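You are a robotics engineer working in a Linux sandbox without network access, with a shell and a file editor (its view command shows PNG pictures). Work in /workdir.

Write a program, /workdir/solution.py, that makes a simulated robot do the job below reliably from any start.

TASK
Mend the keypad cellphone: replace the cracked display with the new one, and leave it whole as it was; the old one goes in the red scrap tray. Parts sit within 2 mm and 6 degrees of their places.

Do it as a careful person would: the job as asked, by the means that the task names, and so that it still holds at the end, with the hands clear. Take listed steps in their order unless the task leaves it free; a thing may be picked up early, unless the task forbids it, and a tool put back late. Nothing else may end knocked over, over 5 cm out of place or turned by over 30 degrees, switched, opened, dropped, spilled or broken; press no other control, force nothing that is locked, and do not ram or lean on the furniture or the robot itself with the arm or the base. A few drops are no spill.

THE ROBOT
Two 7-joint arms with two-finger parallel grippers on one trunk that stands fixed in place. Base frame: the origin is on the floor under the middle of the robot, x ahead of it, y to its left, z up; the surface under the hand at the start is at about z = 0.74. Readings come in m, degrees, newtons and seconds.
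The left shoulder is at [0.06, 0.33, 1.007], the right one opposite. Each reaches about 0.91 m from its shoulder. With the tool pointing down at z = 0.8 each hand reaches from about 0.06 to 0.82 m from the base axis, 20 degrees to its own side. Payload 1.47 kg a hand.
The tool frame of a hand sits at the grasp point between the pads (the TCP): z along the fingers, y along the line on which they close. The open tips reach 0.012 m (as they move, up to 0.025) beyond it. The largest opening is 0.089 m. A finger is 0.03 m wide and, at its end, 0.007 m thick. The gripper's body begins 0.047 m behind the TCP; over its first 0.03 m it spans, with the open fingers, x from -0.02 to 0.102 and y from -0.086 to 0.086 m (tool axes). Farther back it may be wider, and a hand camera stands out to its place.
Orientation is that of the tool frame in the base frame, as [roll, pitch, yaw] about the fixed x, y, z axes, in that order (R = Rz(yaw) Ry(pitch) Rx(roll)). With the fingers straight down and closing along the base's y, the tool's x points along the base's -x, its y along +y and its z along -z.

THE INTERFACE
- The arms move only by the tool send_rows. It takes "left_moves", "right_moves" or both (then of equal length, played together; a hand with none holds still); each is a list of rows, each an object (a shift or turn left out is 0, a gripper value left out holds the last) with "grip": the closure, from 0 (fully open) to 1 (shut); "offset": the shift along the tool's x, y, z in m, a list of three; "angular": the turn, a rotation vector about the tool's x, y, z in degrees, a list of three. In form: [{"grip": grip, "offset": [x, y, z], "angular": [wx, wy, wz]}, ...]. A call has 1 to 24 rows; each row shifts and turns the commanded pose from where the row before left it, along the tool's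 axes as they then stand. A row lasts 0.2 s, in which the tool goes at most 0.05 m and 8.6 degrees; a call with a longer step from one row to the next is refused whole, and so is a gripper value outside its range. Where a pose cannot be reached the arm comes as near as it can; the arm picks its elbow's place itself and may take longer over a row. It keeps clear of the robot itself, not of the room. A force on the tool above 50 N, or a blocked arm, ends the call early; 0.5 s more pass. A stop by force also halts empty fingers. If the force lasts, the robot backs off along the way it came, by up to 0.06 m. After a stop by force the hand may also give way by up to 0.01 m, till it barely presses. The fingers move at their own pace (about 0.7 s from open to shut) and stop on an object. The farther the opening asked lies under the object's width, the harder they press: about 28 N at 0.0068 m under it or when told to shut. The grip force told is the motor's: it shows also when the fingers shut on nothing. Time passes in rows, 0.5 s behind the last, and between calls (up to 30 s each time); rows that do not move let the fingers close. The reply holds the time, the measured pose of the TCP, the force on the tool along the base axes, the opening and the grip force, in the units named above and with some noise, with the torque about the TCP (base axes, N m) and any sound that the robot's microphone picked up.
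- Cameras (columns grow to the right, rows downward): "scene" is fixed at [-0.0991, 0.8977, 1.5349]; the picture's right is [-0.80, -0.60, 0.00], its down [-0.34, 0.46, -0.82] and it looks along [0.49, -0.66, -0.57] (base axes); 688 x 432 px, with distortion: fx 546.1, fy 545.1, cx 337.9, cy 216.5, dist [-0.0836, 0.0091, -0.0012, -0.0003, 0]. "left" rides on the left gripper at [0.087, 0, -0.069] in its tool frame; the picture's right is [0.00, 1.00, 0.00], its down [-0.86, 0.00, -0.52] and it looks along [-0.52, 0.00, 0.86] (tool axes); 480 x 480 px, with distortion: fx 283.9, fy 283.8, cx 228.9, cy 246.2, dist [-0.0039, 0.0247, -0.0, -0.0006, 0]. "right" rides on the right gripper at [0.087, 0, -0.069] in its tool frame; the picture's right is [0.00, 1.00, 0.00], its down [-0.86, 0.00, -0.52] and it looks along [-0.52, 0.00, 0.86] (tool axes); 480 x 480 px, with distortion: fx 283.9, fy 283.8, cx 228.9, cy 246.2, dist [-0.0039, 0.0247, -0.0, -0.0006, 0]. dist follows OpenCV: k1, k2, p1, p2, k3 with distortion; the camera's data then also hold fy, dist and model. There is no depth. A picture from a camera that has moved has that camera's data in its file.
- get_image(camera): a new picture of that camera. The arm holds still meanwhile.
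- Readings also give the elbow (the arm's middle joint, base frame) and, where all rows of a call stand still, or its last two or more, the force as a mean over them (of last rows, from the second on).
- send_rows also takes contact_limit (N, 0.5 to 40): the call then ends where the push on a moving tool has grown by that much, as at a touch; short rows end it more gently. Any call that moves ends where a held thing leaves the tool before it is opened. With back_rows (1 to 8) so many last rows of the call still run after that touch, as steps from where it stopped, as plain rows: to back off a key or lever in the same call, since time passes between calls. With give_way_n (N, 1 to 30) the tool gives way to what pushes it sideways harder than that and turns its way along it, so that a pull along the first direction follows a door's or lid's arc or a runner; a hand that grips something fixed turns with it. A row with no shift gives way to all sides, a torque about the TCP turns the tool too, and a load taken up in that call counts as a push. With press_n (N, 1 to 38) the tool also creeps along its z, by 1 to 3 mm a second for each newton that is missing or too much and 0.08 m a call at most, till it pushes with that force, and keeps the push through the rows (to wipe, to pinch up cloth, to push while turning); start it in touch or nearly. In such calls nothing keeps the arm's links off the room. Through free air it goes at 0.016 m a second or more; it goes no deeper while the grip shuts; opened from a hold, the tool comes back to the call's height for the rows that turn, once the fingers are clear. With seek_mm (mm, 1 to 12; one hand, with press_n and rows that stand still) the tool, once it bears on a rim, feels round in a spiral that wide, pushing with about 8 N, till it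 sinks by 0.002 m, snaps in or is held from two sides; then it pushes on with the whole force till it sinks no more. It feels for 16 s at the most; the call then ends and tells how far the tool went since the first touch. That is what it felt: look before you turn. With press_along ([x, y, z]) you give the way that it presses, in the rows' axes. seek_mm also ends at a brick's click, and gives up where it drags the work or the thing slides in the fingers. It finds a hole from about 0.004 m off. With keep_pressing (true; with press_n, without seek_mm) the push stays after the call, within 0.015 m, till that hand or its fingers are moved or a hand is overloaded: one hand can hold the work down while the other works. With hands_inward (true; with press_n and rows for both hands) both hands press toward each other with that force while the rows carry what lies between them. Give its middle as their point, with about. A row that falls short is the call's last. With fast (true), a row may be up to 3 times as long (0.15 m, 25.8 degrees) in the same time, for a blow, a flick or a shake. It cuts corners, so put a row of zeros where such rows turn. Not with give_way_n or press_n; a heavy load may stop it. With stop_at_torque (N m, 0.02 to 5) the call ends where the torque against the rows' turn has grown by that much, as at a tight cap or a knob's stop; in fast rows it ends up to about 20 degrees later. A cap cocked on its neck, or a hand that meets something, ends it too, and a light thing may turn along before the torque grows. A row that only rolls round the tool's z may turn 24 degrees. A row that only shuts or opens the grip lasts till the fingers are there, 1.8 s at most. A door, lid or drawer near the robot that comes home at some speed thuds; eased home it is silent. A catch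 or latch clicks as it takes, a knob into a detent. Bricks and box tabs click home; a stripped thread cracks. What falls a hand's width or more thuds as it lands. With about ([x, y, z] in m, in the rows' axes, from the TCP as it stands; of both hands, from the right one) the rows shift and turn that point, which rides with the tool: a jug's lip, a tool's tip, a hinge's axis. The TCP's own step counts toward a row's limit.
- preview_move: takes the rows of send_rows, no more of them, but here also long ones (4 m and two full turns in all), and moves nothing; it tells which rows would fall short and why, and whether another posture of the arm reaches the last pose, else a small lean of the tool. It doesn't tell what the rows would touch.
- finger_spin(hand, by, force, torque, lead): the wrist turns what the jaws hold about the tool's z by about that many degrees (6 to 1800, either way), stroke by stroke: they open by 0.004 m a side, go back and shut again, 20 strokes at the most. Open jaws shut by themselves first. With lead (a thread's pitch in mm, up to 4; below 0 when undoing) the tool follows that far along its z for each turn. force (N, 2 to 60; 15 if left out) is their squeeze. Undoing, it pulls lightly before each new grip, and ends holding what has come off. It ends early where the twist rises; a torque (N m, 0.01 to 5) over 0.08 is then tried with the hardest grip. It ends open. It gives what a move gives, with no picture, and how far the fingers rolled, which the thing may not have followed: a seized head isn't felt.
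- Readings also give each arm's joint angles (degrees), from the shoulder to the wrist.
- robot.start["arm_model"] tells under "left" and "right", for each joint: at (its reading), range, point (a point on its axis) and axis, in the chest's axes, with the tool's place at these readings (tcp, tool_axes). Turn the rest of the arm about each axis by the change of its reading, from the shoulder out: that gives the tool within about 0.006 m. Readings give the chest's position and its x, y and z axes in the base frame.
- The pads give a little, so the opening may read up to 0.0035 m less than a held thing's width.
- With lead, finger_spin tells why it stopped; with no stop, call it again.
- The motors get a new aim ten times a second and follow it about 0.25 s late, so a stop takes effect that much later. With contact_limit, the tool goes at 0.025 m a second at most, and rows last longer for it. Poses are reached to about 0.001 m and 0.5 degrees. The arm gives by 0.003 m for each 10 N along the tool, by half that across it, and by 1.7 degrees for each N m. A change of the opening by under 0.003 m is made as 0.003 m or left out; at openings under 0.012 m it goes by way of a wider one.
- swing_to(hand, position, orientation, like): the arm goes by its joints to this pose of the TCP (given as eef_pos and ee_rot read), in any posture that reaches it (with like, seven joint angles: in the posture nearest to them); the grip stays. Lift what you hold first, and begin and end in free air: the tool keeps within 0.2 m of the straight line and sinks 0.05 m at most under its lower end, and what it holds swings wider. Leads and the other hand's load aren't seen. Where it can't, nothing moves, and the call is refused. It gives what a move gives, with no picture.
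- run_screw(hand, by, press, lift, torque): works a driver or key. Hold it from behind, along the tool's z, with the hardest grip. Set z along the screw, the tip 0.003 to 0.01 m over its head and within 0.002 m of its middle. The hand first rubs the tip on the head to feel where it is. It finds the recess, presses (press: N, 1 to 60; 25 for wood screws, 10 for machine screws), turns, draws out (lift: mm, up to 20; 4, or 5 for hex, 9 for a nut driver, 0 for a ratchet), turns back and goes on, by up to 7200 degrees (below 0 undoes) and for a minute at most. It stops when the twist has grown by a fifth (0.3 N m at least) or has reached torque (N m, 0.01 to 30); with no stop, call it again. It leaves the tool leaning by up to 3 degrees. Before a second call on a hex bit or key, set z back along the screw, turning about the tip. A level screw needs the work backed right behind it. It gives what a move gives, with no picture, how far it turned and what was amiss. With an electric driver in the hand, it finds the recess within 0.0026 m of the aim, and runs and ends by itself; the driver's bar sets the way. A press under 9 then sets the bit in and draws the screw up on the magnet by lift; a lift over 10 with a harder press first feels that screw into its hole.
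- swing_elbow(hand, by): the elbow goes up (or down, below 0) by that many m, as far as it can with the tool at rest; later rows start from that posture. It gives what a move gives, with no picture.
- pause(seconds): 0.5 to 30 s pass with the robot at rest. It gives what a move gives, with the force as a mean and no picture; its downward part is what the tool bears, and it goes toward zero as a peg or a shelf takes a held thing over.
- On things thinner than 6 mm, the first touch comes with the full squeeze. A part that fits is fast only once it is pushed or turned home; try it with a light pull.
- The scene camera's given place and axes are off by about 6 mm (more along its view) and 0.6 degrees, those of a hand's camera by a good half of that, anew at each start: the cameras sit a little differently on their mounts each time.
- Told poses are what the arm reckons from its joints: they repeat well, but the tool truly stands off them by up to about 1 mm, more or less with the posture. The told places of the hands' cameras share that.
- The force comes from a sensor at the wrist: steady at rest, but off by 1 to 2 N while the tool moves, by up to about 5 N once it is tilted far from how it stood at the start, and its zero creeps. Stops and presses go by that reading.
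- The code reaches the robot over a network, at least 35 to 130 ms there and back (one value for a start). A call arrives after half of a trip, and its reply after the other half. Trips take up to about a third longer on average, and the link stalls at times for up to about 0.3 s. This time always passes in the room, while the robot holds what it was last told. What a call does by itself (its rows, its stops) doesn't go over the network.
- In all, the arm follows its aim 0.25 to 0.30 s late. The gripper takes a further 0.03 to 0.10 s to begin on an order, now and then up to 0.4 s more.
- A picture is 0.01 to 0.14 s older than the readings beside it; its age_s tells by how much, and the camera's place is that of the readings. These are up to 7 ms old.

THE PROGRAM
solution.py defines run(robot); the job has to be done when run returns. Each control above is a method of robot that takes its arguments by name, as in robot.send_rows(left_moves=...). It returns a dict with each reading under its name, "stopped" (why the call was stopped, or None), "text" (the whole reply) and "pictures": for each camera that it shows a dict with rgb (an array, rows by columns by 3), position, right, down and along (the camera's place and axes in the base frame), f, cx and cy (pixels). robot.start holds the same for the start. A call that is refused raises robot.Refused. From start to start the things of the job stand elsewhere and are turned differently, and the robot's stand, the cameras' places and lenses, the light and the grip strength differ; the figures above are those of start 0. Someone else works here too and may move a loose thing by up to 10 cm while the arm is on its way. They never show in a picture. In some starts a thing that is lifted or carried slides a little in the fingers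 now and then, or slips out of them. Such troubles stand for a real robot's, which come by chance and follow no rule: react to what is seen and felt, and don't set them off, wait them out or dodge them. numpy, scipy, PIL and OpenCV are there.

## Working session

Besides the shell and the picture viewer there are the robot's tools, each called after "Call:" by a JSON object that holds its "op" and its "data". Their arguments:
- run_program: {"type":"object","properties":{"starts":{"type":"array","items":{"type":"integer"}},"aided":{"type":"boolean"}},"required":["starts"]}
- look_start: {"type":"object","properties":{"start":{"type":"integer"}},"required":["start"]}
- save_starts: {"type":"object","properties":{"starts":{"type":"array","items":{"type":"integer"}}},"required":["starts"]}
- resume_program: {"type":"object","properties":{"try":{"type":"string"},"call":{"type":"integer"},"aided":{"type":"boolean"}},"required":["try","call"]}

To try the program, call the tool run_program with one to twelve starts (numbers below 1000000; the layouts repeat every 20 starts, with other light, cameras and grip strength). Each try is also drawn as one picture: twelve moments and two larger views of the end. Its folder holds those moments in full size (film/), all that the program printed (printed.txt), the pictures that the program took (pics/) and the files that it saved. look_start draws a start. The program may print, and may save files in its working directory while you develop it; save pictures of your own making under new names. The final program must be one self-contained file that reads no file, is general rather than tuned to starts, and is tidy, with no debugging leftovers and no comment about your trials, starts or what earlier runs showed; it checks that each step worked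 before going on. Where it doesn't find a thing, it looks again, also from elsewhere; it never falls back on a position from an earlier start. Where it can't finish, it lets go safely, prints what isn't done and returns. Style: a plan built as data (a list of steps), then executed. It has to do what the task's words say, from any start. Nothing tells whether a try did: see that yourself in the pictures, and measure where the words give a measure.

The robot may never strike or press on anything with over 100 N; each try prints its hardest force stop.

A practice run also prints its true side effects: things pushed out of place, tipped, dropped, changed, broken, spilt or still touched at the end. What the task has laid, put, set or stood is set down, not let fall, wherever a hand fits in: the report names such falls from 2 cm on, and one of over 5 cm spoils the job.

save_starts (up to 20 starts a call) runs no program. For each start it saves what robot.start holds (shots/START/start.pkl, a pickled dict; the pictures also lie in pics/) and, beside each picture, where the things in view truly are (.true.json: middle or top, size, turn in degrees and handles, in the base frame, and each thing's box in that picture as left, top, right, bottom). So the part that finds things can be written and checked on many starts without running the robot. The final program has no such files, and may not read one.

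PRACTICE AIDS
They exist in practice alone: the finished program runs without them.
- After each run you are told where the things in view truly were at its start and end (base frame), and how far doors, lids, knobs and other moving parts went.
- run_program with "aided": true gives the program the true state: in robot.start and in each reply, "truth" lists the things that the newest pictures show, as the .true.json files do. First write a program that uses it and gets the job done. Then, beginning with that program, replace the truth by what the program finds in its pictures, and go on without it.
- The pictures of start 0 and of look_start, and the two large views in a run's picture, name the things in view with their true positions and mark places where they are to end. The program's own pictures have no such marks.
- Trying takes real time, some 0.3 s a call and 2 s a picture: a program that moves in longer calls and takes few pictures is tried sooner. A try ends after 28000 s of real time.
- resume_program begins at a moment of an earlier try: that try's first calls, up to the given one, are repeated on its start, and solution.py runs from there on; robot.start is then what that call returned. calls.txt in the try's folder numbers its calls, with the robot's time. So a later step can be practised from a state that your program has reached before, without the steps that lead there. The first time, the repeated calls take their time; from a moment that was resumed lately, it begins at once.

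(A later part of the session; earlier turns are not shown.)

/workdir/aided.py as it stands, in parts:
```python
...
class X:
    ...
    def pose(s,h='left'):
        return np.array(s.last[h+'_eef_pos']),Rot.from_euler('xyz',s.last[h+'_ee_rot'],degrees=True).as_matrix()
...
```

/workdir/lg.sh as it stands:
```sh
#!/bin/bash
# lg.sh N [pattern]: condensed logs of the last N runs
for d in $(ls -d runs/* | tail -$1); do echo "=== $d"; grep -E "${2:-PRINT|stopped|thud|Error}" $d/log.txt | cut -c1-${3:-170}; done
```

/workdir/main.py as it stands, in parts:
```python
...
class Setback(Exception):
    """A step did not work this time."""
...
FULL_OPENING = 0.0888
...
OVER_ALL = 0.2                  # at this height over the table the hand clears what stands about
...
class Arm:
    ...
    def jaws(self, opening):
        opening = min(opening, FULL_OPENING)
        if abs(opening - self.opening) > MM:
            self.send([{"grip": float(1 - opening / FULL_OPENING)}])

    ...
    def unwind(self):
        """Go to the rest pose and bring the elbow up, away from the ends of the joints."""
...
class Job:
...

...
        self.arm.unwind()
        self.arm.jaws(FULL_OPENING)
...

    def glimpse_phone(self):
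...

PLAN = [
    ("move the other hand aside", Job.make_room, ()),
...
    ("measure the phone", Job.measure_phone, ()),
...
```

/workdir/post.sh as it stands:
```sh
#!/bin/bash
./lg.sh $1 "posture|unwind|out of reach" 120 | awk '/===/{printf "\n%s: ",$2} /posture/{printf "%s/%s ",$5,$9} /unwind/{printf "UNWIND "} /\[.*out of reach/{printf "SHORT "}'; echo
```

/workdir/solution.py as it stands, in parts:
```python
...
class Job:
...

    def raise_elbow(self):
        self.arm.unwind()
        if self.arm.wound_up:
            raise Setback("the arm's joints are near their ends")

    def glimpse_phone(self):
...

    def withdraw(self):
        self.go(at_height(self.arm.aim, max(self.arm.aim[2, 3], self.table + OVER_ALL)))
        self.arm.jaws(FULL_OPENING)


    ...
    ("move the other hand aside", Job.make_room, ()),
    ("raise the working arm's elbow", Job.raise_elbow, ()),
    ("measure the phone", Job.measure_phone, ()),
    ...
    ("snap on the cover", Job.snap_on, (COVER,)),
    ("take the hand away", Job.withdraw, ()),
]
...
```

```bash
cd /workdir && ./post.sh 6
```

```text
runs/050_start1025: 104..104/-82..-82 104..104/-82..-82 UNWIND 30..106/-82..-0 30..36/-0..12 22..45/-22..21 39..68/-11..8 56..68/-26..-6 57..69/-29..-15 38..80/-47..-18 65..76/-46..-23 64..71/-32..-6 46..72/-21..-6 
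runs/050_start1032: 38..38/-1..-1 38..38/-1..-1 UNWIND 32..38/-5..-1 32..46/-1..16 28..53/-7..15 43..84/-21..2 59..84/-20..-10 59..84/-42..-15 54..78/-39..-30 66..77/-37..-21 53..73/-28..-22 59..95/-31..-12 
runs/050_start1034: 89..89/-65..-65 89..89/-65..-65 UNWIND 30..96/-65..0 26..30/0..11 15..41/-18..21 34..52/-7..9 39..67/-26..10 44..60/-17..10 44..61/-23..-6 25..67/-37..-12 45..65/-37..-7 24..45/-18..13 19..24/6..16 
runs/050_start162: 50..50/-12..-12 50..50/-12..-12 UNWIND 30..50/-16..-0 30..43/-8..11 0..48/-29..16 28..49/-9..16 23..49/-8..4 20..40/3..13 3..35/4..12 21..31/3..9 25..45/-5..14 
runs/050_start393: 118..118/-82..-82 118..118/-82..-82 UNWIND 30..118/-82..-0 30..38/-0..10 27..50/-26..19 42..66/-10..4 55..66/-24..-4 59..68/-27..-12 50..66/-21..-12 36..73/-39..-14 55..72/-39..-16 36..61/-22..4 
runs/050_start519: 122..122/-90..-90 122..122/-90..-90 UNWIND 30..122/-90..1 30..43/-2..13 29..49/-22..13 47..79/-22..-2 57..80/-26..-16 54..66/-25..-16 44..69/-41..-16 66..77/-37..-25 62..76/-30..-24 48..84/-28..-8 
```

```bash
cd /workdir && cp main.py main_v11.py && cat > edit15.py <<'EOF'
s = open('main.py').read()
def rep(a, b, n=1):
    global s
    assert s.count(a) == n, (s.count(a), a)
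    s = s.replace(a, b)
rep('''    def raise_elbow(self):
        self.arm.unwind()
        if self.arm.wound_up:
            raise Setback("the arm's joints are near their ends")
''','''    def rest(self):
        """Bring the open hand up into free air, with the elbow high."""
        self.arm.unwind()
        self.arm.jaws(FULL_OPENING)
        if self.arm.wound_up or self.arm.pose[2, 3] < self.table + OVER_ALL:
            raise Setback("the arm hasn't come to its rest pose")
''')
a=s.index('\n    def withdraw(self):'); b=s.index('\n\nPLAN = [')
s=s[:a]+s[b:]
rep('Job.raise_elbow','Job.rest'); rep('Job.withdraw','Job.rest')
open('main.py','w').write(s)
EOF
python3 edit15.py && python3 unused.py && tail -48 main.py | head -26; grep -l "turn over" runs/0[34]*/log.txt | while read f; do d=$(dirname $f); echo $d $(grep -c "turn over" $f) $(grep -c "turned" $f) $(grep "^SEED" $d/solution.py); done
```

```text
once ['__post_init__', 'run']
misfit free ['sightings', 'top']
inside free ['points']
        if not arm.clicked and self.sits_square(part):
            opening = 0.023
            arm.jaws(opening)
            self.travel(seat @ level(0, 0, finger_length(opening) + 5 * MM) @ FINGERS_DOWN)
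            arm.settle(arm.aim)
            arm.feel_down(arm.aim[2, 3] - 0.01)
            arm.press(40)
            self.go(shifted(arm.aim, UP * 0.015), 5 * MM)
        if not self.sits_square(part) or not arm.clicked:
            raise Setback(f"the {part.name} hasn't snapped home")


PLAN = [
    ("move the other hand aside", Job.make_room, ()),
    ("raise the working arm's elbow", Job.rest, ()),
    ("measure the phone", Job.measure_phone, ()),
    ("find the new display and the scrap tray", Job.take_stock, (NEW, TRAY)),
    ("take off the cover", Job.take_off, (COVER,)),
    ("take off the retainer", Job.take_off, (RETAINER,)),
    ("put the cracked display in the scrap tray", Job.scrap, (OLD,)),
    ("lay in the new display", Job.lay_in, (NEW,)),
    ("snap on the retainer", Job.snap_on, (RETAINER,)),
    ("snap on the cover", Job.snap_on, (COVER,)),
    ("take the hand away", Job.rest, ()),
]
ATTEMPTS = 10
runs/030_start7 1 1 SEED=1
runs/031_start1 1 1 SEED=2
runs/031_start13 2 2 SEED=2
runs/031_start14 1 1 SEED=2
runs/034_start1 1 1 SEED=2
runs/034_start14 2 2 SEED=2
runs/034_start9 1 1 SEED=2
runs/035_start1 1 1 SEED=3
runs/035_start11 1 1 SEED=3
runs/035_start4 2 2 SEED=3
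runs/035_start8 2 2 SEED=3
runs/044_start15 1 1 SEED=77
```

```bash
cd /workdir && ls && cat mk.sh && wc -l main.py && python3 unused.py
```

```text
aided.py
arm.py
dbg_seat.py
dev.py
devhook.py
dm.py
dropexp.py
drophook.py
drophook_keypad.py
edit1.py
edit10.py
edit11.py
edit12.py
edit13.py
edit14.py
edit15.py
edit2.py
edit3.py
edit4.py
edit5.py
edit6.py
edit7.py
edit8.py
edit9.py
ev.py
ev3.out
ev3.py
ev_grasp.py
ev_proud.py
ev_ret.py
ev_ret2.py
ev_rim.py
ev_slide.py
ev_snap.py
exp.py
grasps.pkl
lg.sh
lib0.py
main.py
main_v1.py
main_v10.py
main_v11.py
main_v2.py
main_v3_push.py
main_v4.py
main_v5.py
main_v6.py
main_v7.py
main_v8.py
main_v9.py
mk.sh
mont.py
my
pics
post.sh
runs
shots
solution.py
st.py
st2.py
st3.py
start0
sum.sh
t1.py
t2.py
t3.py
t4.py
t5.py
t6.py
t7.py
t8.py
t9.py
unused.py
vd.py
vis.py
vm.py
vv.py
#!/bin/bash
cat main.py devhook.py > solution.py
if [ -n "$1" ]; then echo "SEED=$1" >> solution.py; cat drophook.py >> solution.py; fi
1381 main.py
once ['__post_init__', 'run']
misfit free ['top', 'sightings']
inside free ['points']
```

```bash
cd /workdir && sed -n 1,700p main.py
```

```text
"""Replace the cracked display of a keypad cellphone.

One hand does the work. Its camera is calibrated on the phone's keypad, and every part is found
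by fitting a model of its edges to pictures. The place where each part sat in the phone is noted
before it is taken out, and the parts go back to those places. PLAN, at the end, lists the steps.
"""
from collections import deque
from contextlib import suppress
from dataclasses import dataclass, replace
from itertools import product
from typing import NamedTuple

import cv2
import numpy as np
from scipy.ndimage import gaussian_filter1d
from scipy.optimize import least_squares
from scipy.spatial.transform import Rotation

MM = 0.001
DEG = np.pi / 180
UP = np.array([0.0, 0.0, 1.0])


class Setback(Exception):
    """A step did not work this time."""


# ---------------------------------------------------------------- poses (4 x 4 matrices)

def turn(vector):
    return cv2.Rodrigues(np.asarray(vector, float))[0]


def turn_vector(rotation):
    return Rotation.from_matrix(rotation).as_rotvec()


def frame(rotation, position=(0, 0, 0)):
    pose = np.eye(4)
    pose[:3, :3], pose[:3, 3] = rotation, position
    return pose


def level(x, y, z, yaw=0.0):
    return frame(turn(UP * yaw), [x, y, z])


def nudge(six):
    return frame(turn(six[3:]), six[:3])


def shifted(pose, by):
    return frame(pose[:3, :3], pose[:3, 3] + by)


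def at_height(pose, z):
    return shifted(pose, UP * (z - pose[2, 3]))


def apply(pose, points):
    return points @ pose[:3, :3].T + pose[:3, 3]


def heading(pose):
    return np.arctan2(pose[1, 0], pose[0, 0])


def tilt(pose):
    return np.arccos(min(abs(pose[2, 2]), 1.0))


def levelled(pose):
    return level(*pose[:3, 3], heading(pose))


def upright(pose):
    return levelled(pose) if tilt(pose) < 3 * DEG else pose


def wrap(angle, period=2 * np.pi):
    return (angle + period / 2) % period - period / 2


def distance(a, b):
    """Between two poses, seen from above."""
    return np.linalg.norm(a[:2, 3] - b[:2, 3])


def agree(a, b, gap, angle):
    between = np.linalg.inv(a) @ b
    return abs(between[:3, 3]).max() < gap and np.linalg.norm(turn_vector(between[:3, :3])) < angle


# ---------------------------------------------------------------- the parts

BRIGHT = np.array([1.0, 1.0, 1.0]) / 3
WARM = np.array([0.5, 0.5, 0.0])
BLUE = np.array([-1.0, 0.0, 1.0])
RED = np.array([1.0, -1.0, 0.0])
ANY = np.zeros(3)
EDGE = np.dtype([("at", float, 3), ("out", float, 3), ("colour", float, 3), ("outline", bool)])


def box(x, y, length, width, colour, outline=False, corner=1.5, gap=2.0, z=0.0):
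    """Points on the edges of a rectangle on a part's top (mm); colour is inside minus outside."""
    points = []
    for nx, ny in ((1, 0), (-1, 0), (0, 1), (0, -1)):
        span = max((width if nx else length) / 2 - corner, 0.5)
        for t in np.linspace(-span, span, int(2 * span / gap) + 2):
            at = np.array([x + nx * length / 2 - ny * t, y + ny * width / 2 + nx * t, z]) * MM
            points.append((at, (nx, ny, 0), colour, outline))
    return np.array(points, EDGE)


@dataclass(eq=False)
class Part:
    """A part's frame lies in the middle of its top, with x toward the phone's keypad end."""
    name: str
    length: float
    width: float
    height: float
    features: list              # groups of edge points, each of which has to be seen
    look_from: float            # where along x the camera stands for a close look
    grip_x: float = 0.0         # where the fingertips take it
    grip_depth: float = 0.0     # of the fingertips under the top
    pitch: float = 0.0          # of the hand that holds it
    period: float = 2 * np.pi   # the turn after which it looks the same
    shiny: bool = False         # its edges may also show the other way round
    echoes: tuple = ()          # shifts (x, y in mm) after which most of its edges match again

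    def __post_init__(self):
        self.edges = np.concatenate(self.features)
        self.group = np.concatenate([np.full(len(f), i) for i, f in enumerate(self.features)])
        self.front, self.faces = self, [self]

    def seen_as(self, features, **changes):
        """Another model of the same part."""
        other = replace(self, features=features, **changes)
        other.front = self
        return other

    def with_back(self, features, period):
        """Add the part face down; it is then taken by one half, so that the other hand has room."""
        self.faces.append(self.seen_as(features, period=period, grip_x=0.018, pitch=0.0))
        return self


KEYS = np.concatenate([box(5.59 + 9.2 * i, 12.4 * j, 7.87, 11.36, WARM, corner=2.2, gap=4)
                       for i in range(5) for j in (-1, 0, 1) if i or not j])
SHEATH = box(0, 0, 111.4, 46.7, BLUE, outline=True, corner=10, gap=4)
WINDOW = box(-26, 0, 35.5, 29.5, -BLUE, z=-5.5)
RIM = box(0, 0, 45.8, 38.8, BRIGHT, outline=True, corner=2.5)
TAB = box(18.35, 0, 3.0, 19.75, -BLUE, corner=1.0, gap=1.5)
BEZEL = box(0, 0, 40.1, 33.1, BRIGHT, outline=True)
GLASS = box(-0.85, 0, 34.5, 28.5, -BRIGHT)

# A display lies between low ribs. With the hand pitched, a corner of each finger dips between them.
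DISPLAY = dict(length=0.040, width=0.033, height=0.0036, look_from=0.01, grip_x=-0.007,
               grip_depth=0.0032, pitch=14 * DEG)
OLD = Part("cracked display", features=[TAB, BEZEL], **DISPLAY).with_back([BEZEL], np.pi)
NEW = Part("new display", features=[TAB, np.concatenate([BEZEL, GLASS])],
           **DISPLAY).with_back([BEZEL], np.pi)
COVER = Part("cover", 0.112, 0.047, 0.007, [KEYS, SHEATH], look_from=0.055, grip_depth=0.0055,
             echoes=((9.2, 0), (0, 12.4))).with_back([WINDOW, SHEATH], 2 * np.pi)
RETAINER = Part("retainer", 0.046, 0.039, 0.0042, [RIM, box(0, 0, 37, 30, ANY)], look_from=0.025,
                grip_depth=0.0034, period=np.pi, shiny=True, echoes=((4.5, 0), (0, 4.5))
                ).with_back([RIM, box(0, 0, 37, 30, ANY, z=-3.6)], np.pi)
# On the phone the retainer's inner edge blends with the display's bezel: only its outline counts.
ON_PHONE = {RETAINER: RETAINER.seen_as([box(0, 0, 46, 39, BRIGHT, outline=True, corner=2.5)])}
TRAY = Part("scrap tray", 0.095, 0.120, 0.0228, [box(0, 0, 95, 120, RED, True, corner=9, gap=4)],
            look_from=0.0, pitch=OLD.pitch, period=np.pi)

# The holder, the phone's shell and its catches as blocks: x, y, length, width and height (mm).
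BLOCKS = ((0, 0, 180, 71, 8), (0, 0, 178, 30, 31), (0, 0, 114, 48, 33),
          (28, 24, 30, 10, 35.5), (28, -24, 30, 10, 35.5), (56, 0, 10, 16, 35.5))
TABLE_ABOUT = 0.74
# Heights over the table.
PAD, TRAY_FLOOR, SHELL, COVER_TOP, CARRY = 0.013, 0.004, 0.033, 0.040, 0.046
DISPLAY_X = -0.026              # the display's middle in the cover's frame


# ---------------------------------------------------------------- seeing

# How far a guessed pose may be off: x, y, z and the turns about them.
LYING = (5 * MM, 5 * MM, 0.15 * MM, 0, 0, 5 * DEG)
STANDING = (5 * MM, 5 * MM, 2 * MM, 0, 0, 5 * DEG)
ANYHOW = (5 * MM, 5 * MM, 5 * MM, 8 * DEG, 8 * DEG, 5 * DEG)
HELD = (2 * MM, 1 * MM, 0.1 * MM, 0.1 * DEG, 0.2 * DEG, 1 * DEG)
SLID = (5 * MM, 1 * MM, 4 * MM, 0.5 * DEG, 8 * DEG, 1 * DEG)
MATCH = 0.62                    # the share of a part's edges that a picture has to show
SURE = 0.88                     # with this share there is no need to look further
DOUBT = 0.12                    # by so much an unusual pose has to match better than the usual one


class View:
    """A picture and its camera; mount is the correction to the camera's told place."""

    def __init__(self, picture, mount=np.zeros(6)):
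        self.rgb = np.asarray(picture["rgb"], np.float32)
        axes = np.column_stack([picture[k] for k in ("right", "down", "along")])
        self.told = frame(Rotation.from_matrix(axes).as_matrix(), picture["position"])
        self.focal = np.array([picture["f"], picture.get("fy", picture["f"])])
        self.centre = np.array([picture["cx"], picture["cy"]])
        self.distortion = np.asarray(picture.get("dist", np.zeros(5)), float)
        self.remount(mount)

    def remount(self, mount):
        self.pose = self.told @ nudge(mount)
        self.inverse = np.linalg.inv(self.pose)

    def project(self, points):
        q = apply(self.inverse, points)
        x, y = (np.clip(q[..., i] / np.maximum(q[..., 2], MM), -1.5, 1.5) for i in (0, 1))
        k1, k2, p1, p2, k3 = self.distortion
        r2 = x * x + y * y
        k = 1 + r2 * (k1 + r2 * (k2 + r2 * k3))
        return self.centre + self.focal * np.stack(
            [x * k + 2 * p1 * x * y + p2 * (r2 + 2 * x * x),
             y * k + p1 * (r2 + 2 * y * y) + 2 * p2 * x * y], -1)

    def cast(self, points, z):
        """Where the camera's rays through these points meet a level plane."""
        rays = points - self.pose[:3, 3]
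        return self.pose[:2, 3] + rays[:, :2] * (z - self.pose[2, 3]) / rays[:, 2:]

    def shows(self, pixels):
        return ((pixels > 2) & (pixels < np.array(self.rgb.shape[1::-1]) - 3)).all(-1)

    def sample(self, pixels):
        p = pixels.astype(np.float32)
        return cv2.remap(self.rgb, p[..., 0], p[..., 1], cv2.INTER_CUBIC,
                         borderMode=cv2.BORDER_REPLICATE)

    def rectify(self, plane, half_x, half_y, step=MM):
        """The picture laid on a plane (columns along x, rows along y), and what it covers."""
        x, y = np.meshgrid(*(np.arange(-round(h / step), round(h / step) + 1) * step
                             for h in (half_x, half_y)))
        pixels = self.project(apply(plane, np.stack([x, y, 0 * x], -1)))
        return self.sample(pixels), self.shows(pixels)


class Sighting:
    """The edges that a view shows within some pixels' reach of a part's, at a supposed pose."""

    def __init__(self, view, part, pose, reach):
        self.view, self.edges = view, part.edges
        at, out = apply(pose, self.edges["at"]), self.edges["out"] @ pose[:3, :3].T
        pixel = view.project(at)
        along = view.project(at + 1e-4 * np.cross(pose[:3, 2], out)) - pixel
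        along /= np.linalg.norm(along, axis=1, keepdims=True) + 1e-12
        across = along[:, ::-1] * [1, -1]
        across *= np.sign(np.sum(across * (view.project(at + 1e-4 * out) - pixel), 1))[:, None]

        steps = np.arange(-reach - 1.5, reach + 1.51, 0.25)
        line = pixel[:, None] + steps[None, :, None] * across[:, None]
        colour = sum(view.sample(line + k * along[:, None]) for k in (-1.2, 0, 1.2)) / 3
        slope = -4 * gaussian_filter1d(colour, 2.0, axis=1, order=1)
        signed = np.einsum("isc,ic->is", slope, self.edges["colour"])
        response = np.linalg.norm(slope, axis=2) / np.sqrt(3) if part.shiny else signed
        left, middle, right = response[:, :-2], response[:, 1:-1], response[:, 2:]
        steps = steps[1:-1]
        peak = (middle >= left) & (middle > right) & (abs(steps) <= reach)
        merit = peak * np.sqrt(np.maximum(middle, 0)) * np.exp(-0.5 * (steps / reach) ** 2)
        best = np.arange(len(at)), merit.argmax(1)
        a, b, c = left[best], middle[best], right[best]
        shift = steps[best[1]] + 0.125 * np.clip((a - c) / np.minimum(a - 2 * b + c, -1e-6), -1, 1)

        # Where the camera sees a part's side, the outline in the picture is not that of its top.
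        to_camera = view.pose[:3, 3] - at
        facing = np.sum(out * to_camera, 1) / np.linalg.norm(to_camera, axis=1)
        self.expected = ~(self.edges["outline"] & (facing > 0.05))
        self.strength = b * (merit[best] > 0) * view.shows(pixel) * self.expected
        self.weight = np.clip(self.strength / 8, 0, 1)
        self.worth = (self.strength > 2.5) * np.where(signed[:, 1:-1][best] < 0, 0.5, 1.0)
        self.found, self.across = pixel + shift[:, None] * across, across

    def misfit(self, pose):
        pixel = self.view.project(apply(pose, self.edges["at"]))
        return np.sum((pixel - self.found) * self.across, 1)


def fit(views, part, guess, spread, reaches=(5, 3, 2, 1.2)):
    """A part's pose that fits the views, and the share of its edges that match there."""
    free = np.flatnonzero(spread)
    prior = 1 / np.asarray(spread, float)[free] ** 2
    change = np.zeros(6)
    for reach in reaches:
        sightings = [Sighting(v, part, guess @ nudge(change), reach) for v in views]
        trust = np.concatenate([s.weight for s in sightings]) ** 2
        for _ in range(3):
            error, *beside = (np.concatenate([s.misfit(guess @ nudge(six)) for s in sightings])
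                              for six in [change, *(change + 1e-5 * np.eye(6)[free])])
            slope = (np.array(beside) - error) / 1e-5
            weighted = slope * trust / (1 + (3 * error / reach) ** 2)
            change[free] -= np.linalg.solve(weighted @ slope.T + np.diag(prior),
                                            weighted @ error + prior * change[free])
    pose = guess @ nudge(change)
    matched = np.array([(abs(s.misfit(pose)) < 0.8) * s.worth for s in sightings])
    expected = np.array([s.expected for s in sightings])
    shares = [matched[:, part.group == g].sum() / max(expected[:, part.group == g].sum(), 1)
              for g in range(len(part.features))]
    return pose, np.prod(shares) ** (1 / len(shares))


def gradients(image):
    return [cv2.Sobel(image, cv2.CV_32F, *order, scale=1 / 8) for order in ((1, 0), (0, 1))]


def rough_matches(view, part, centre, radius, rotations, count=3):
    """Poses round a point, at its height, where the picture has edges like the part's."""
    margin = int(np.hypot(part.length, part.width) * 0.7 / MM)
    size = 2 * int(radius / MM) + 1
    half = (size // 2 + margin) * MM
    image, valid = view.rectify(level(*centre), half, half)
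    image = cv2.GaussianBlur(image, (0, 0), 0.7)
    slopes = [slope * valid[..., None] for slope in gradients(image)]
    edges, group = part.edges[::2], part.group[::2]
    colours, kinds = np.unique(edges["colour"], axis=0, return_inverse=True)
    fields = []
    for colour in colours:
        gx, gy = (s @ np.float32(colour if colour.any() else BRIGHT) for s in slopes)
        norm = np.hypot(gx, gy) + 1e-6
        fields.append((gx / norm, gy / norm, np.minimum(norm / 4, 1), colour.any()))
    weights = np.float32(1 / np.bincount(group)[group] / len(part.features))

    best, best_turn = np.zeros((size, size), np.float32), np.zeros((size, size), int)
    for number, rotation in enumerate(rotations):
        at, ahead = (view.cast(apply(frame(rotation, centre), points), centre[2]) - centre[:2]
                     for points in (edges["at"], edges["at"] + MM * np.cross(UP, edges["out"])))
        corners = np.clip(np.round(at / MM).astype(int) + margin, 0, 2 * margin)
        responses, score = {}, np.zeros_like(best)
        for out, along, (x, y), kind, weight in zip(edges["out"], ahead - at, corners,
                                                    kinds.ravel(), weights):
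            key = (kind, *out)
            if key not in responses:
< truncated lines 336-388 >
... these heights or, if clearly better, anyhow."""
    top = min((floor + part.height for floor in floors), key=lambda z: abs(z - guess[2, 3]))
    spread = STANDING if part is TRAY else LYING
    pose, share = fit(views, part, at_height(levelled(guess), top), spread)
    if share < 1 - DOUBT and part is not TRAY:
        other, other_share = fit(views, part, guess, ANYHOW)
        if other_share - DOUBT > share:
            return other, other_share - DOUBT
    return pose, share


class Find(NamedTuple):
    face: Part
    pose: np.ndarray
    share: float
    views: list


def best_first(finds):
    return sorted(finds, key=lambda find: -find.share)


def fit_near(views, part, guess, floors):
    return Find(part, *fit_lying(views, part, guess, floors), views)


def improved(find, floors):
    """A fit moved on for as long as it matches better an echo's shift or, leaning, a nudge away."""
    steps = [(x * MM, y * MM, 0, 0, 0, 0) for x, y in find.face.echoes]
    if len(find.views) > 1:
        steps += list(np.diag([2 * MM, 2 * MM, 3 * MM, 8 * DEG, 8 * DEG, 6 * DEG]))
    for _ in range(2 if len(find.views) == 1 else 4):
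        guesses = [find.pose @ nudge(sign * np.array(step)) for step in steps for sign in (1, -1)]
        best = max([find] + [fit_near(find.views, find.face, guess, floors) for guess in guesses],
                   key=lambda f: f.share)
        if best is find:
            break
        find = best
    return find


def leaning(view, part, near, radius, floor, yaws):
    """Guesses for a part that has an edge or a corner on the floor and leans on something."""
    axes = ((1, 0), (0, 1), (0.7, 0.7), (0.7, -0.7))
    for (x, y), angle in product(axes, np.array([16, 32, 56]) * DEG):
        lever = (x * part.width + abs(y) * part.length) / 2
        rise = lever * np.sin(angle) + part.height * np.cos(angle)
        if rise < COVER_TOP:
            centre = at_height(near, floor + rise)[:3, 3]
            rotations = [turn(UP * yaw) @ turn([x * a, y * a, 0])
                         for yaw in yaws for a in (angle, -angle)]
            yield from rough_matches(view, part, centre, radius, rotations)


def search(views, part, near, radius, floors, turned=np.pi):
    """The finds, the best first, of a part round a pose, turned from it so far at most.

    Several views also tell how a part leans, so then it is looked for leaning, too.
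    """
    step = 0.003 / max(part.length, part.width)
    steps = int(np.ceil(min(turned, part.period / 2) / step))
    yaws = heading(near) + step * np.arange(-steps, steps + 1)
    rotations = [turn(UP * yaw) for yaw in yaws]
    centres = [at_height(near, floor + part.height)[:3, 3] for floor in floors]
    fits = [fit_near(views, part, guess, floors) for centre in centres
            for guess in rough_matches(views[0], part, centre, radius, rotations)]
    worth_improving = MATCH - DOUBT
    certain = (f.share > SURE and looks_right(views, part, f.pose) for f in fits)
    if len(views) > 1 and not any(certain):
        guesses = [guess for view in views[:2]
                   for guess in leaning(view, part, near, radius, floors[0], yaws)]
        fits += [fit_near(views, part, guess, floors) for guess in [near, *guesses]]
        worth_improving = MATCH / 2
    fits = [improved(f, floors) for f in best_first(fits)[:4] if f.share > worth_improving]
    finds = []
    for find in best_first(fits):
        if (find.share >= MATCH and all(distance(find.pose, f.pose) > 0.015 for f in finds)
                and looks_right(views, part, find.pose)):
            off = heading(find.pose) - heading(near)
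            least_turned = find.pose @ level(0, 0, 0, wrap(off, part.period) - off)
            finds.append(find._replace(pose=least_turned))
    return finds


def calibrate(sightings, cover):
    """The camera's mount and the cover's pose, at its given height, that fit all sightings."""
    top = cover[2, 3]

    def misfit(u):
        for sighting in sightings:
            sighting.view.remount(u[:6])
        return np.concatenate([u[:3] / 0.003, u[3:6] / 0.006] + [
            s.misfit(level(u[6], u[7], top, u[8])) * s.weight for s in sightings])

    first = [0] * 6 + [*cover[:2, 3], heading(cover)]
    solved = least_squares(misfit, first, x_scale=MM, loss="soft_l1", f_scale=0.5)
    if np.median(abs(solved.fun)) > 0.5:
        raise Setback("the pictures of the phone don't agree")
    return solved.x[:6], level(solved.x[6], solved.x[7], top, solved.x[8])


class TableMap:
    """Which cells round a level pose on the table are bare in a view."""
    CELL, REACH = 2 * MM, 0.3

    def __init__(self, view, plane):
        self.view, self.plane = view, plane
        image, valid = view.rectify(plane, self.REACH, self.REACH, self.CELL)
        image = np.log(np.maximum(cv2.GaussianBlur(image, (0, 0), 0.8), 0) + 20)
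        rough = np.hypot(*gradients(image)).max(2)
        smooth = valid & (rough < 0.035)
        near = np.hypot(*(np.indices(smooth.shape) * self.CELL - self.REACH)) < 0.13
        off = image - np.median(image[smooth & near], 0)
        like_table = smooth & (abs(off.mean(2)) < 0.5) & (np.ptp(off, axis=2) < 0.1)
        _, patches = cv2.connectedComponents(like_table.astype(np.uint8), connectivity=4)
        table = patches == np.bincount(patches[like_table & near], minlength=1).argmax()
        self.bare = cv2.medianBlur((table & like_table).astype(np.uint8), 3)

    def leave_out(self, part, pose):
        """Count the cells that a part and its shadow hide as bare."""
        outline = apply(pose, box(0, 0, part.length / MM + 14, part.width / MM + 14, ANY)["at"])
        hidden = np.concatenate([outline[:, :2], self.view.cast(outline, self.plane[2, 3])])
        cells = ((hidden - self.plane[:2, 3]) @ self.plane[:2, :2] + self.REACH) / self.CELL
        cv2.fillConvexPoly(self.bare, cv2.convexHull(np.round(cells).astype(np.int32)), 1)

    def spots(self, length, width):
        """The points with a bare rectangle of this size about them."""
        window = np.ones([2 * int(side / 2 / self.CELL) + 1 for side in (width, length)], np.uint8)
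        y, x = np.argwhere(cv2.erode(self.bare, window, borderValue=0)).T * self.CELL - self.REACH
        return apply(self.plane, np.column_stack([x, y, 0 * x]))


# ---------------------------------------------------------------- the arm

FULL_OPENING = 0.0888
FINGER_HALF_WIDTH = 0.015
PLAY = 0.009                    # by so much the fingers open wider than a part
FINGERS_DOWN = frame(np.diag([1.0, -1.0, -1.0]))
WRIST_BEHIND_TCP = 0.28
WRIST_NEAR, WRIST_FAR = 0.19, 0.70      # from the shoulder, seen from above
REST = (0.42, 0.12, 1.08)       # the left hand's place in free air, the right one's mirrored
ELBOW_UP = [30, -10, 0, 110, 0, 80, -150]       # the joint angles there, with room to either side
WOUND = (120 * DEG, 80 * DEG)   # past these, the first and the third joint are near their ends
OVER_ALL = 0.2                  # at this height over the table the hand clears what stands about


def finger_length(opening):
    """How far the fingertips reach beyond the TCP."""
    return np.interp(opening, [0, 0.0181, 0.0329, 0.0389, 0.0466, 0.0581, 0.0707, 0.0888],
                     [0.0248, 0.0254, 0.0248, 0.0243, 0.0234, 0.0214, 0.0186, 0.0124])


def grip_on(part):
    """The tool's pose in the frame of a part that it holds."""
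    tips = level(part.grip_x, 0, -part.grip_depth)
    if part.pitch:
        tips = tips @ frame(turn([0, -part.pitch, 0])) @ level(FINGER_HALF_WIDTH, 0, 0)
    return tips @ level(0, 0, finger_length(part.width)) @ FINGERS_DOWN


def hand_outline(span, play):
    """Points on the undersides of the fingers and of the camera's bracket, in the tool's frame."""
    profile = np.array([(0, 0), (7.3, 0), (10.5, 18), (13.2, 29), (16, 40), (25, 58)]) * MM
    across = np.linspace(-1, 1, 7) * FINGER_HALF_WIDTH
    fingers = [(x, side * ((span + play) / 2 + out), finger_length(span) - back)
               for (out, back), x, side in product(profile, across, (1, -1))]
    bracket = [(x, y, -0.047) for x, y in product((0.06, 0.08, 0.102), (-0.025, 0, 0.025))]
    return np.array(fingers + bracket)


class Arm:
    """One arm: pose is where the tool is, aim where it was last told to be."""

    def __init__(self, robot, hand):
        self.robot, self.hand = robot, hand
        self.side = 1 if hand == "left" else -1
        self.shoulder = level(0.06, 0.33 * self.side, 1.007)
        self.mount = np.zeros(6)
        self.clicked = False
        model = robot.start["arm_model"][hand]
        self.roll_sense = np.sign(np.dot(model["axis"][-1], model["tool_axes"][2]))
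        self.roll_limit = model["range"][-1][1] * DEG
        self.note(robot.start)
        self.aim = self.pose
        self.camera = np.linalg.inv(self.pose) @ View(robot.start["pictures"][hand]).told

    def note(self, reply):
        rotation = Rotation.from_euler("xyz", reply[self.hand + "_ee_rot"], degrees=True)
        self.pose = frame(rotation.as_matrix(), reply[self.hand + "_eef_pos"])
        self.force = np.array(reply[self.hand + "_contact_force"], float)
        self.opening = reply[self.hand + "_grip_width"]
        joints = np.array(reply[self.hand + "_joint angles"]) * DEG
        self.roll = self.roll_sense * joints[-1]
        self.wound_up = any(abs(joints[[0, 2]]) > WOUND)
        text = reply.get("text", "")
        self.fell_short = "out of reach" in text
        self.stopped = reply.get("stopped") or ("out of reach" if self.fell_short else None)
        self.lost_hold = "left the tool" in text
        self.clicked |= "heard: snap" in text

    def send(self, rows, **options):
        self.note(self.robot.send_rows(**{self.hand + "_moves": rows}, **options))

    def jaws(self, opening):
        opening = min(opening, FULL_OPENING)
        if abs(opening - self.opening) > MM:
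            self.send([{"grip": float(1 - opening / FULL_OPENING)}])

    def look(self):
        view = View(self.robot.get_image(camera=self.hand)["pictures"][self.hand], self.mount)
        self.pose = view.told @ np.linalg.inv(self.camera)
        return view

    def move(self, goal, step=0.03, rest=0, **options):
        """Go straight to a pose, then rest for some rows; False where the robot stopped early."""
        start = self.aim
        shift, spin = goal[:3, 3] - start[:3, 3], turn_vector(start[:3, :3].T @ goal[:3, :3])
        long_way = spin - 2 * np.pi * spin / max(np.linalg.norm(spin), 1e-9)
        if (abs(spin[2]) > 45 * DEG
                and abs(self.roll + spin[2]) > self.roll_limit > abs(self.roll + long_way[2])):
            spin = long_way
        n = int(np.ceil(max(1, np.linalg.norm(shift) / step, np.linalg.norm(spin) / (7 * DEG))))
        rows = [{"offset": (shift @ start[:3, :3] @ turn(spin * i / n) / n).tolist(),
                 "angular": (spin / n / DEG).tolist()} for i in range(n)]
        rows += [{"offset": [0, 0, 0]}] * rest
        for i in range(0, len(rows), 24):
            self.send(rows[i:i + 24], **options)
            if self.stopped:
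                self.aim = self.pose
                if "contact_limit" in options and self.touched():
                    done = (self.pose[:3, 3] - start[:3, 3]) @ shift / (shift @ shift)
                    self.aim = shifted(start, done * shift)
                return False
        self.aim = goal
        return True

    def touched(self):
        return bool(self.stopped) and not self.lost_hold and not self.fell_short

    def near_aim(self):
        return agree(self.pose, self.aim, 6 * MM, 4 * DEG)

    def settle(self, goal, tolerance=0.4 * MM):
        """Work off what the joints' friction leaves of a move."""
        for _ in range(6):
            shift = goal[:3, 3] - self.pose[:3, 3]
            spin = turn_vector(self.pose[:3, :3].T @ goal[:3, :3])
            if max(abs(shift).max(), 0.03 * abs(spin).max()) < tolerance:
                return
            beyond = frame(self.aim[:3, :3] @ turn(0.6 * spin), self.aim[:3, 3] + 0.6 * shift)
            if not self.move(beyond):
                return
            self.aim = goal

    def feel(self, goal, step=MM, limit=2.0):
        """Sink toward a pose till something is touched (True)."""
        if self.aim[2, 3] - goal[2, 3] < 0.1 * MM:
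            return False
        self.move(goal, step, contact_limit=limit)
        return self.touched()

    def feel_down(self, z):
        return self.feel(at_height(self.aim, z))

    def press(self, limit):
        """Push straight down, ever harder till a catch clicks or the limit is met; ease off."""
        start, idle = self.aim, self.force.copy()
        # Under load the hand tends away from its shoulder, so the aim leads toward it.
        inward = (self.shoulder[:2, 3] - start[:2, 3]) / distance(self.shoulder, start)
        while (not self.clicked and self.force[2] - idle[2] < limit
               and self.aim[2, 3] > start[2, 3] - 0.03):
            across = 0.0002 * self.force[:2] + 0.0007 * inward
            if not self.move(shifted(self.aim, [*across, -2 * MM]), MM):
                break
        self.move(frame(start[:3, :3], self.pose[:3, 3]), 3 * MM)

    def swing(self, goal, **posture):
        """Go to a pose by the joints, in whatever posture reaches it."""
        angles = Rotation.from_matrix(goal[:3, :3]).as_euler("xyz", degrees=True)
        with suppress(self.robot.Refused):
            self.note(self.robot.swing_to(hand=self.hand, position=goal[:3, 3].tolist(),
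                                          orientation=angles.tolist(), **posture))
            self.aim = self.pose

    def unwind(self):
        """Go to the rest pose and bring the elbow up, away from the ends of the joints."""
        x, y, z = REST
        rest = level(x, y * self.side, z, np.pi) @ FINGERS_DOWN
        if self.aim[2, 3] < TABLE_ABOUT + OVER_ALL:
            self.move(at_height(self.aim, TABLE_ABOUT + OVER_ALL))
        self.move(rest)
        if self.pose[2, 3] > TABLE_ABOUT + OVER_ALL - 0.01:
            self.swing(rest, like=ELBOW_UP)

    def step_aside(self):
        """Draw back and go out of the other arm's way; whether that worked."""
        aside = level(0.25, 0.55 * self.side, self.aim[2, 3], heading(self.aim)) @ FINGERS_DOWN
        if distance(self.pose, aside) > 0.03:
            if tilt(self.aim) > 45 * DEG:
                self.escape(self.aim @ level(0, 0, -0.06))
            if not self.move(aside) and self.fell_short:
                self.swing(aside)
        return distance(self.pose, aside) <= 0.03

    def escape(self, goal):
        """A slow move out of a tight place, which goes on after a stop."""
        if not self.move(goal, 0.01):
            self.move(goal, 0.01)

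    def reaches(self, points):
        """Which points the upright hand reaches with ease."""
        out = np.linalg.norm(points[:, :2] - self.shoulder[:2, 3], axis=1)
        return (out > WRIST_NEAR + 0.08) & (out < WRIST_FAR - 0.02)
```

```bash
cd /workdir && sed -n 334,390p main.py
```

```text
            key = (kind, *out)
            if key not in responses:
                gx, gy, strength, signed = fields[kind]
                along = np.float32(along / np.linalg.norm(along))
                cosine = gy * along[0] - gx * along[1]
                cosine = cosine if signed else abs(cosine)
                responses[key] = strength * np.clip(5 * cosine - 4, 0, 1)
            score += weight * responses[key][y:y + size, x:x + size]
        best_turn[score > best] = number
        best = np.maximum(best, score)

    poses = []
    for _ in range(count):
        _, score, _, (x, y) = cv2.minMaxLoc(best)
        if score > 0.25:
            offset = np.array([x - size // 2, y - size // 2, 0]) * MM
            poses.append(frame(rotations[best_turn[y, x]], centre + offset))
        cv2.circle(best, (x, y), 6, 0, -1)
    return poses


def looks_cracked(view, pose):
    """Whether much of a display's glass shows fine, sharp detail."""
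    image, _ = view.rectify(pose @ level(-0.00085, 0, 0), 0.014, 0.011, 0.5 * MM)
    grey = np.log(np.maximum(image.mean(2), 0) + 30)
    detail = cv2.GaussianBlur(grey, (0, 0), 1.2) - cv2.GaussianBlur(grey, (0, 0), 3.0)
    return np.mean(abs(detail) > 0.025) > 0.33


def looks_blank(view, pose):
    """Whether a display shows its plain back."""
    image, _ = view.rectify(pose, 0.017, 0.0135)
    return np.std(np.log(np.maximum(image, 0) + 20)) < 0.07


def looks_steel(view, pose):
    """Whether the retainer's rim is grey all round."""
    rim = np.concatenate([box(0, 0, 41.5 + k, 34.5 + k, ANY, corner=3)["at"] for k in (-2, 0, 2)])
    colour = np.log(np.maximum(view.sample(view.project(apply(pose, rim))[None])[0], 0) + 20)
    tint = colour - colour.mean(1, keepdims=True)
    usual = np.median(tint, 0)
    return (np.ptp(usual) < 0.35 and np.percentile(np.ptp(tint - usual, axis=1), 90) < 0.13
            and np.ptp(np.percentile(colour.mean(1), [15, 85])) < 1.05)


def looks_right(views, part, pose):
    """Tell apart things whose edges are alike."""
    if part in (OLD, NEW):
        return (np.mean([looks_cracked(view, pose) for view in views]) > 0.5) == (part is OLD)
    test = {OLD: looks_blank, NEW: looks_blank, RETAINER: looks_steel}.get(part.front)
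    return test is None or any(test(view, pose) for view in views)


def fit_lying(views, part, guess, floors):
    """Fit a part as lying level on the nearest of these heights or, if clearly better, anyhow."""
    top = min((floor + part.height for floor in floors), key=lambda z: abs(z - guess[2, 3]))
    spread = STANDING if part is TRAY else LYING
```

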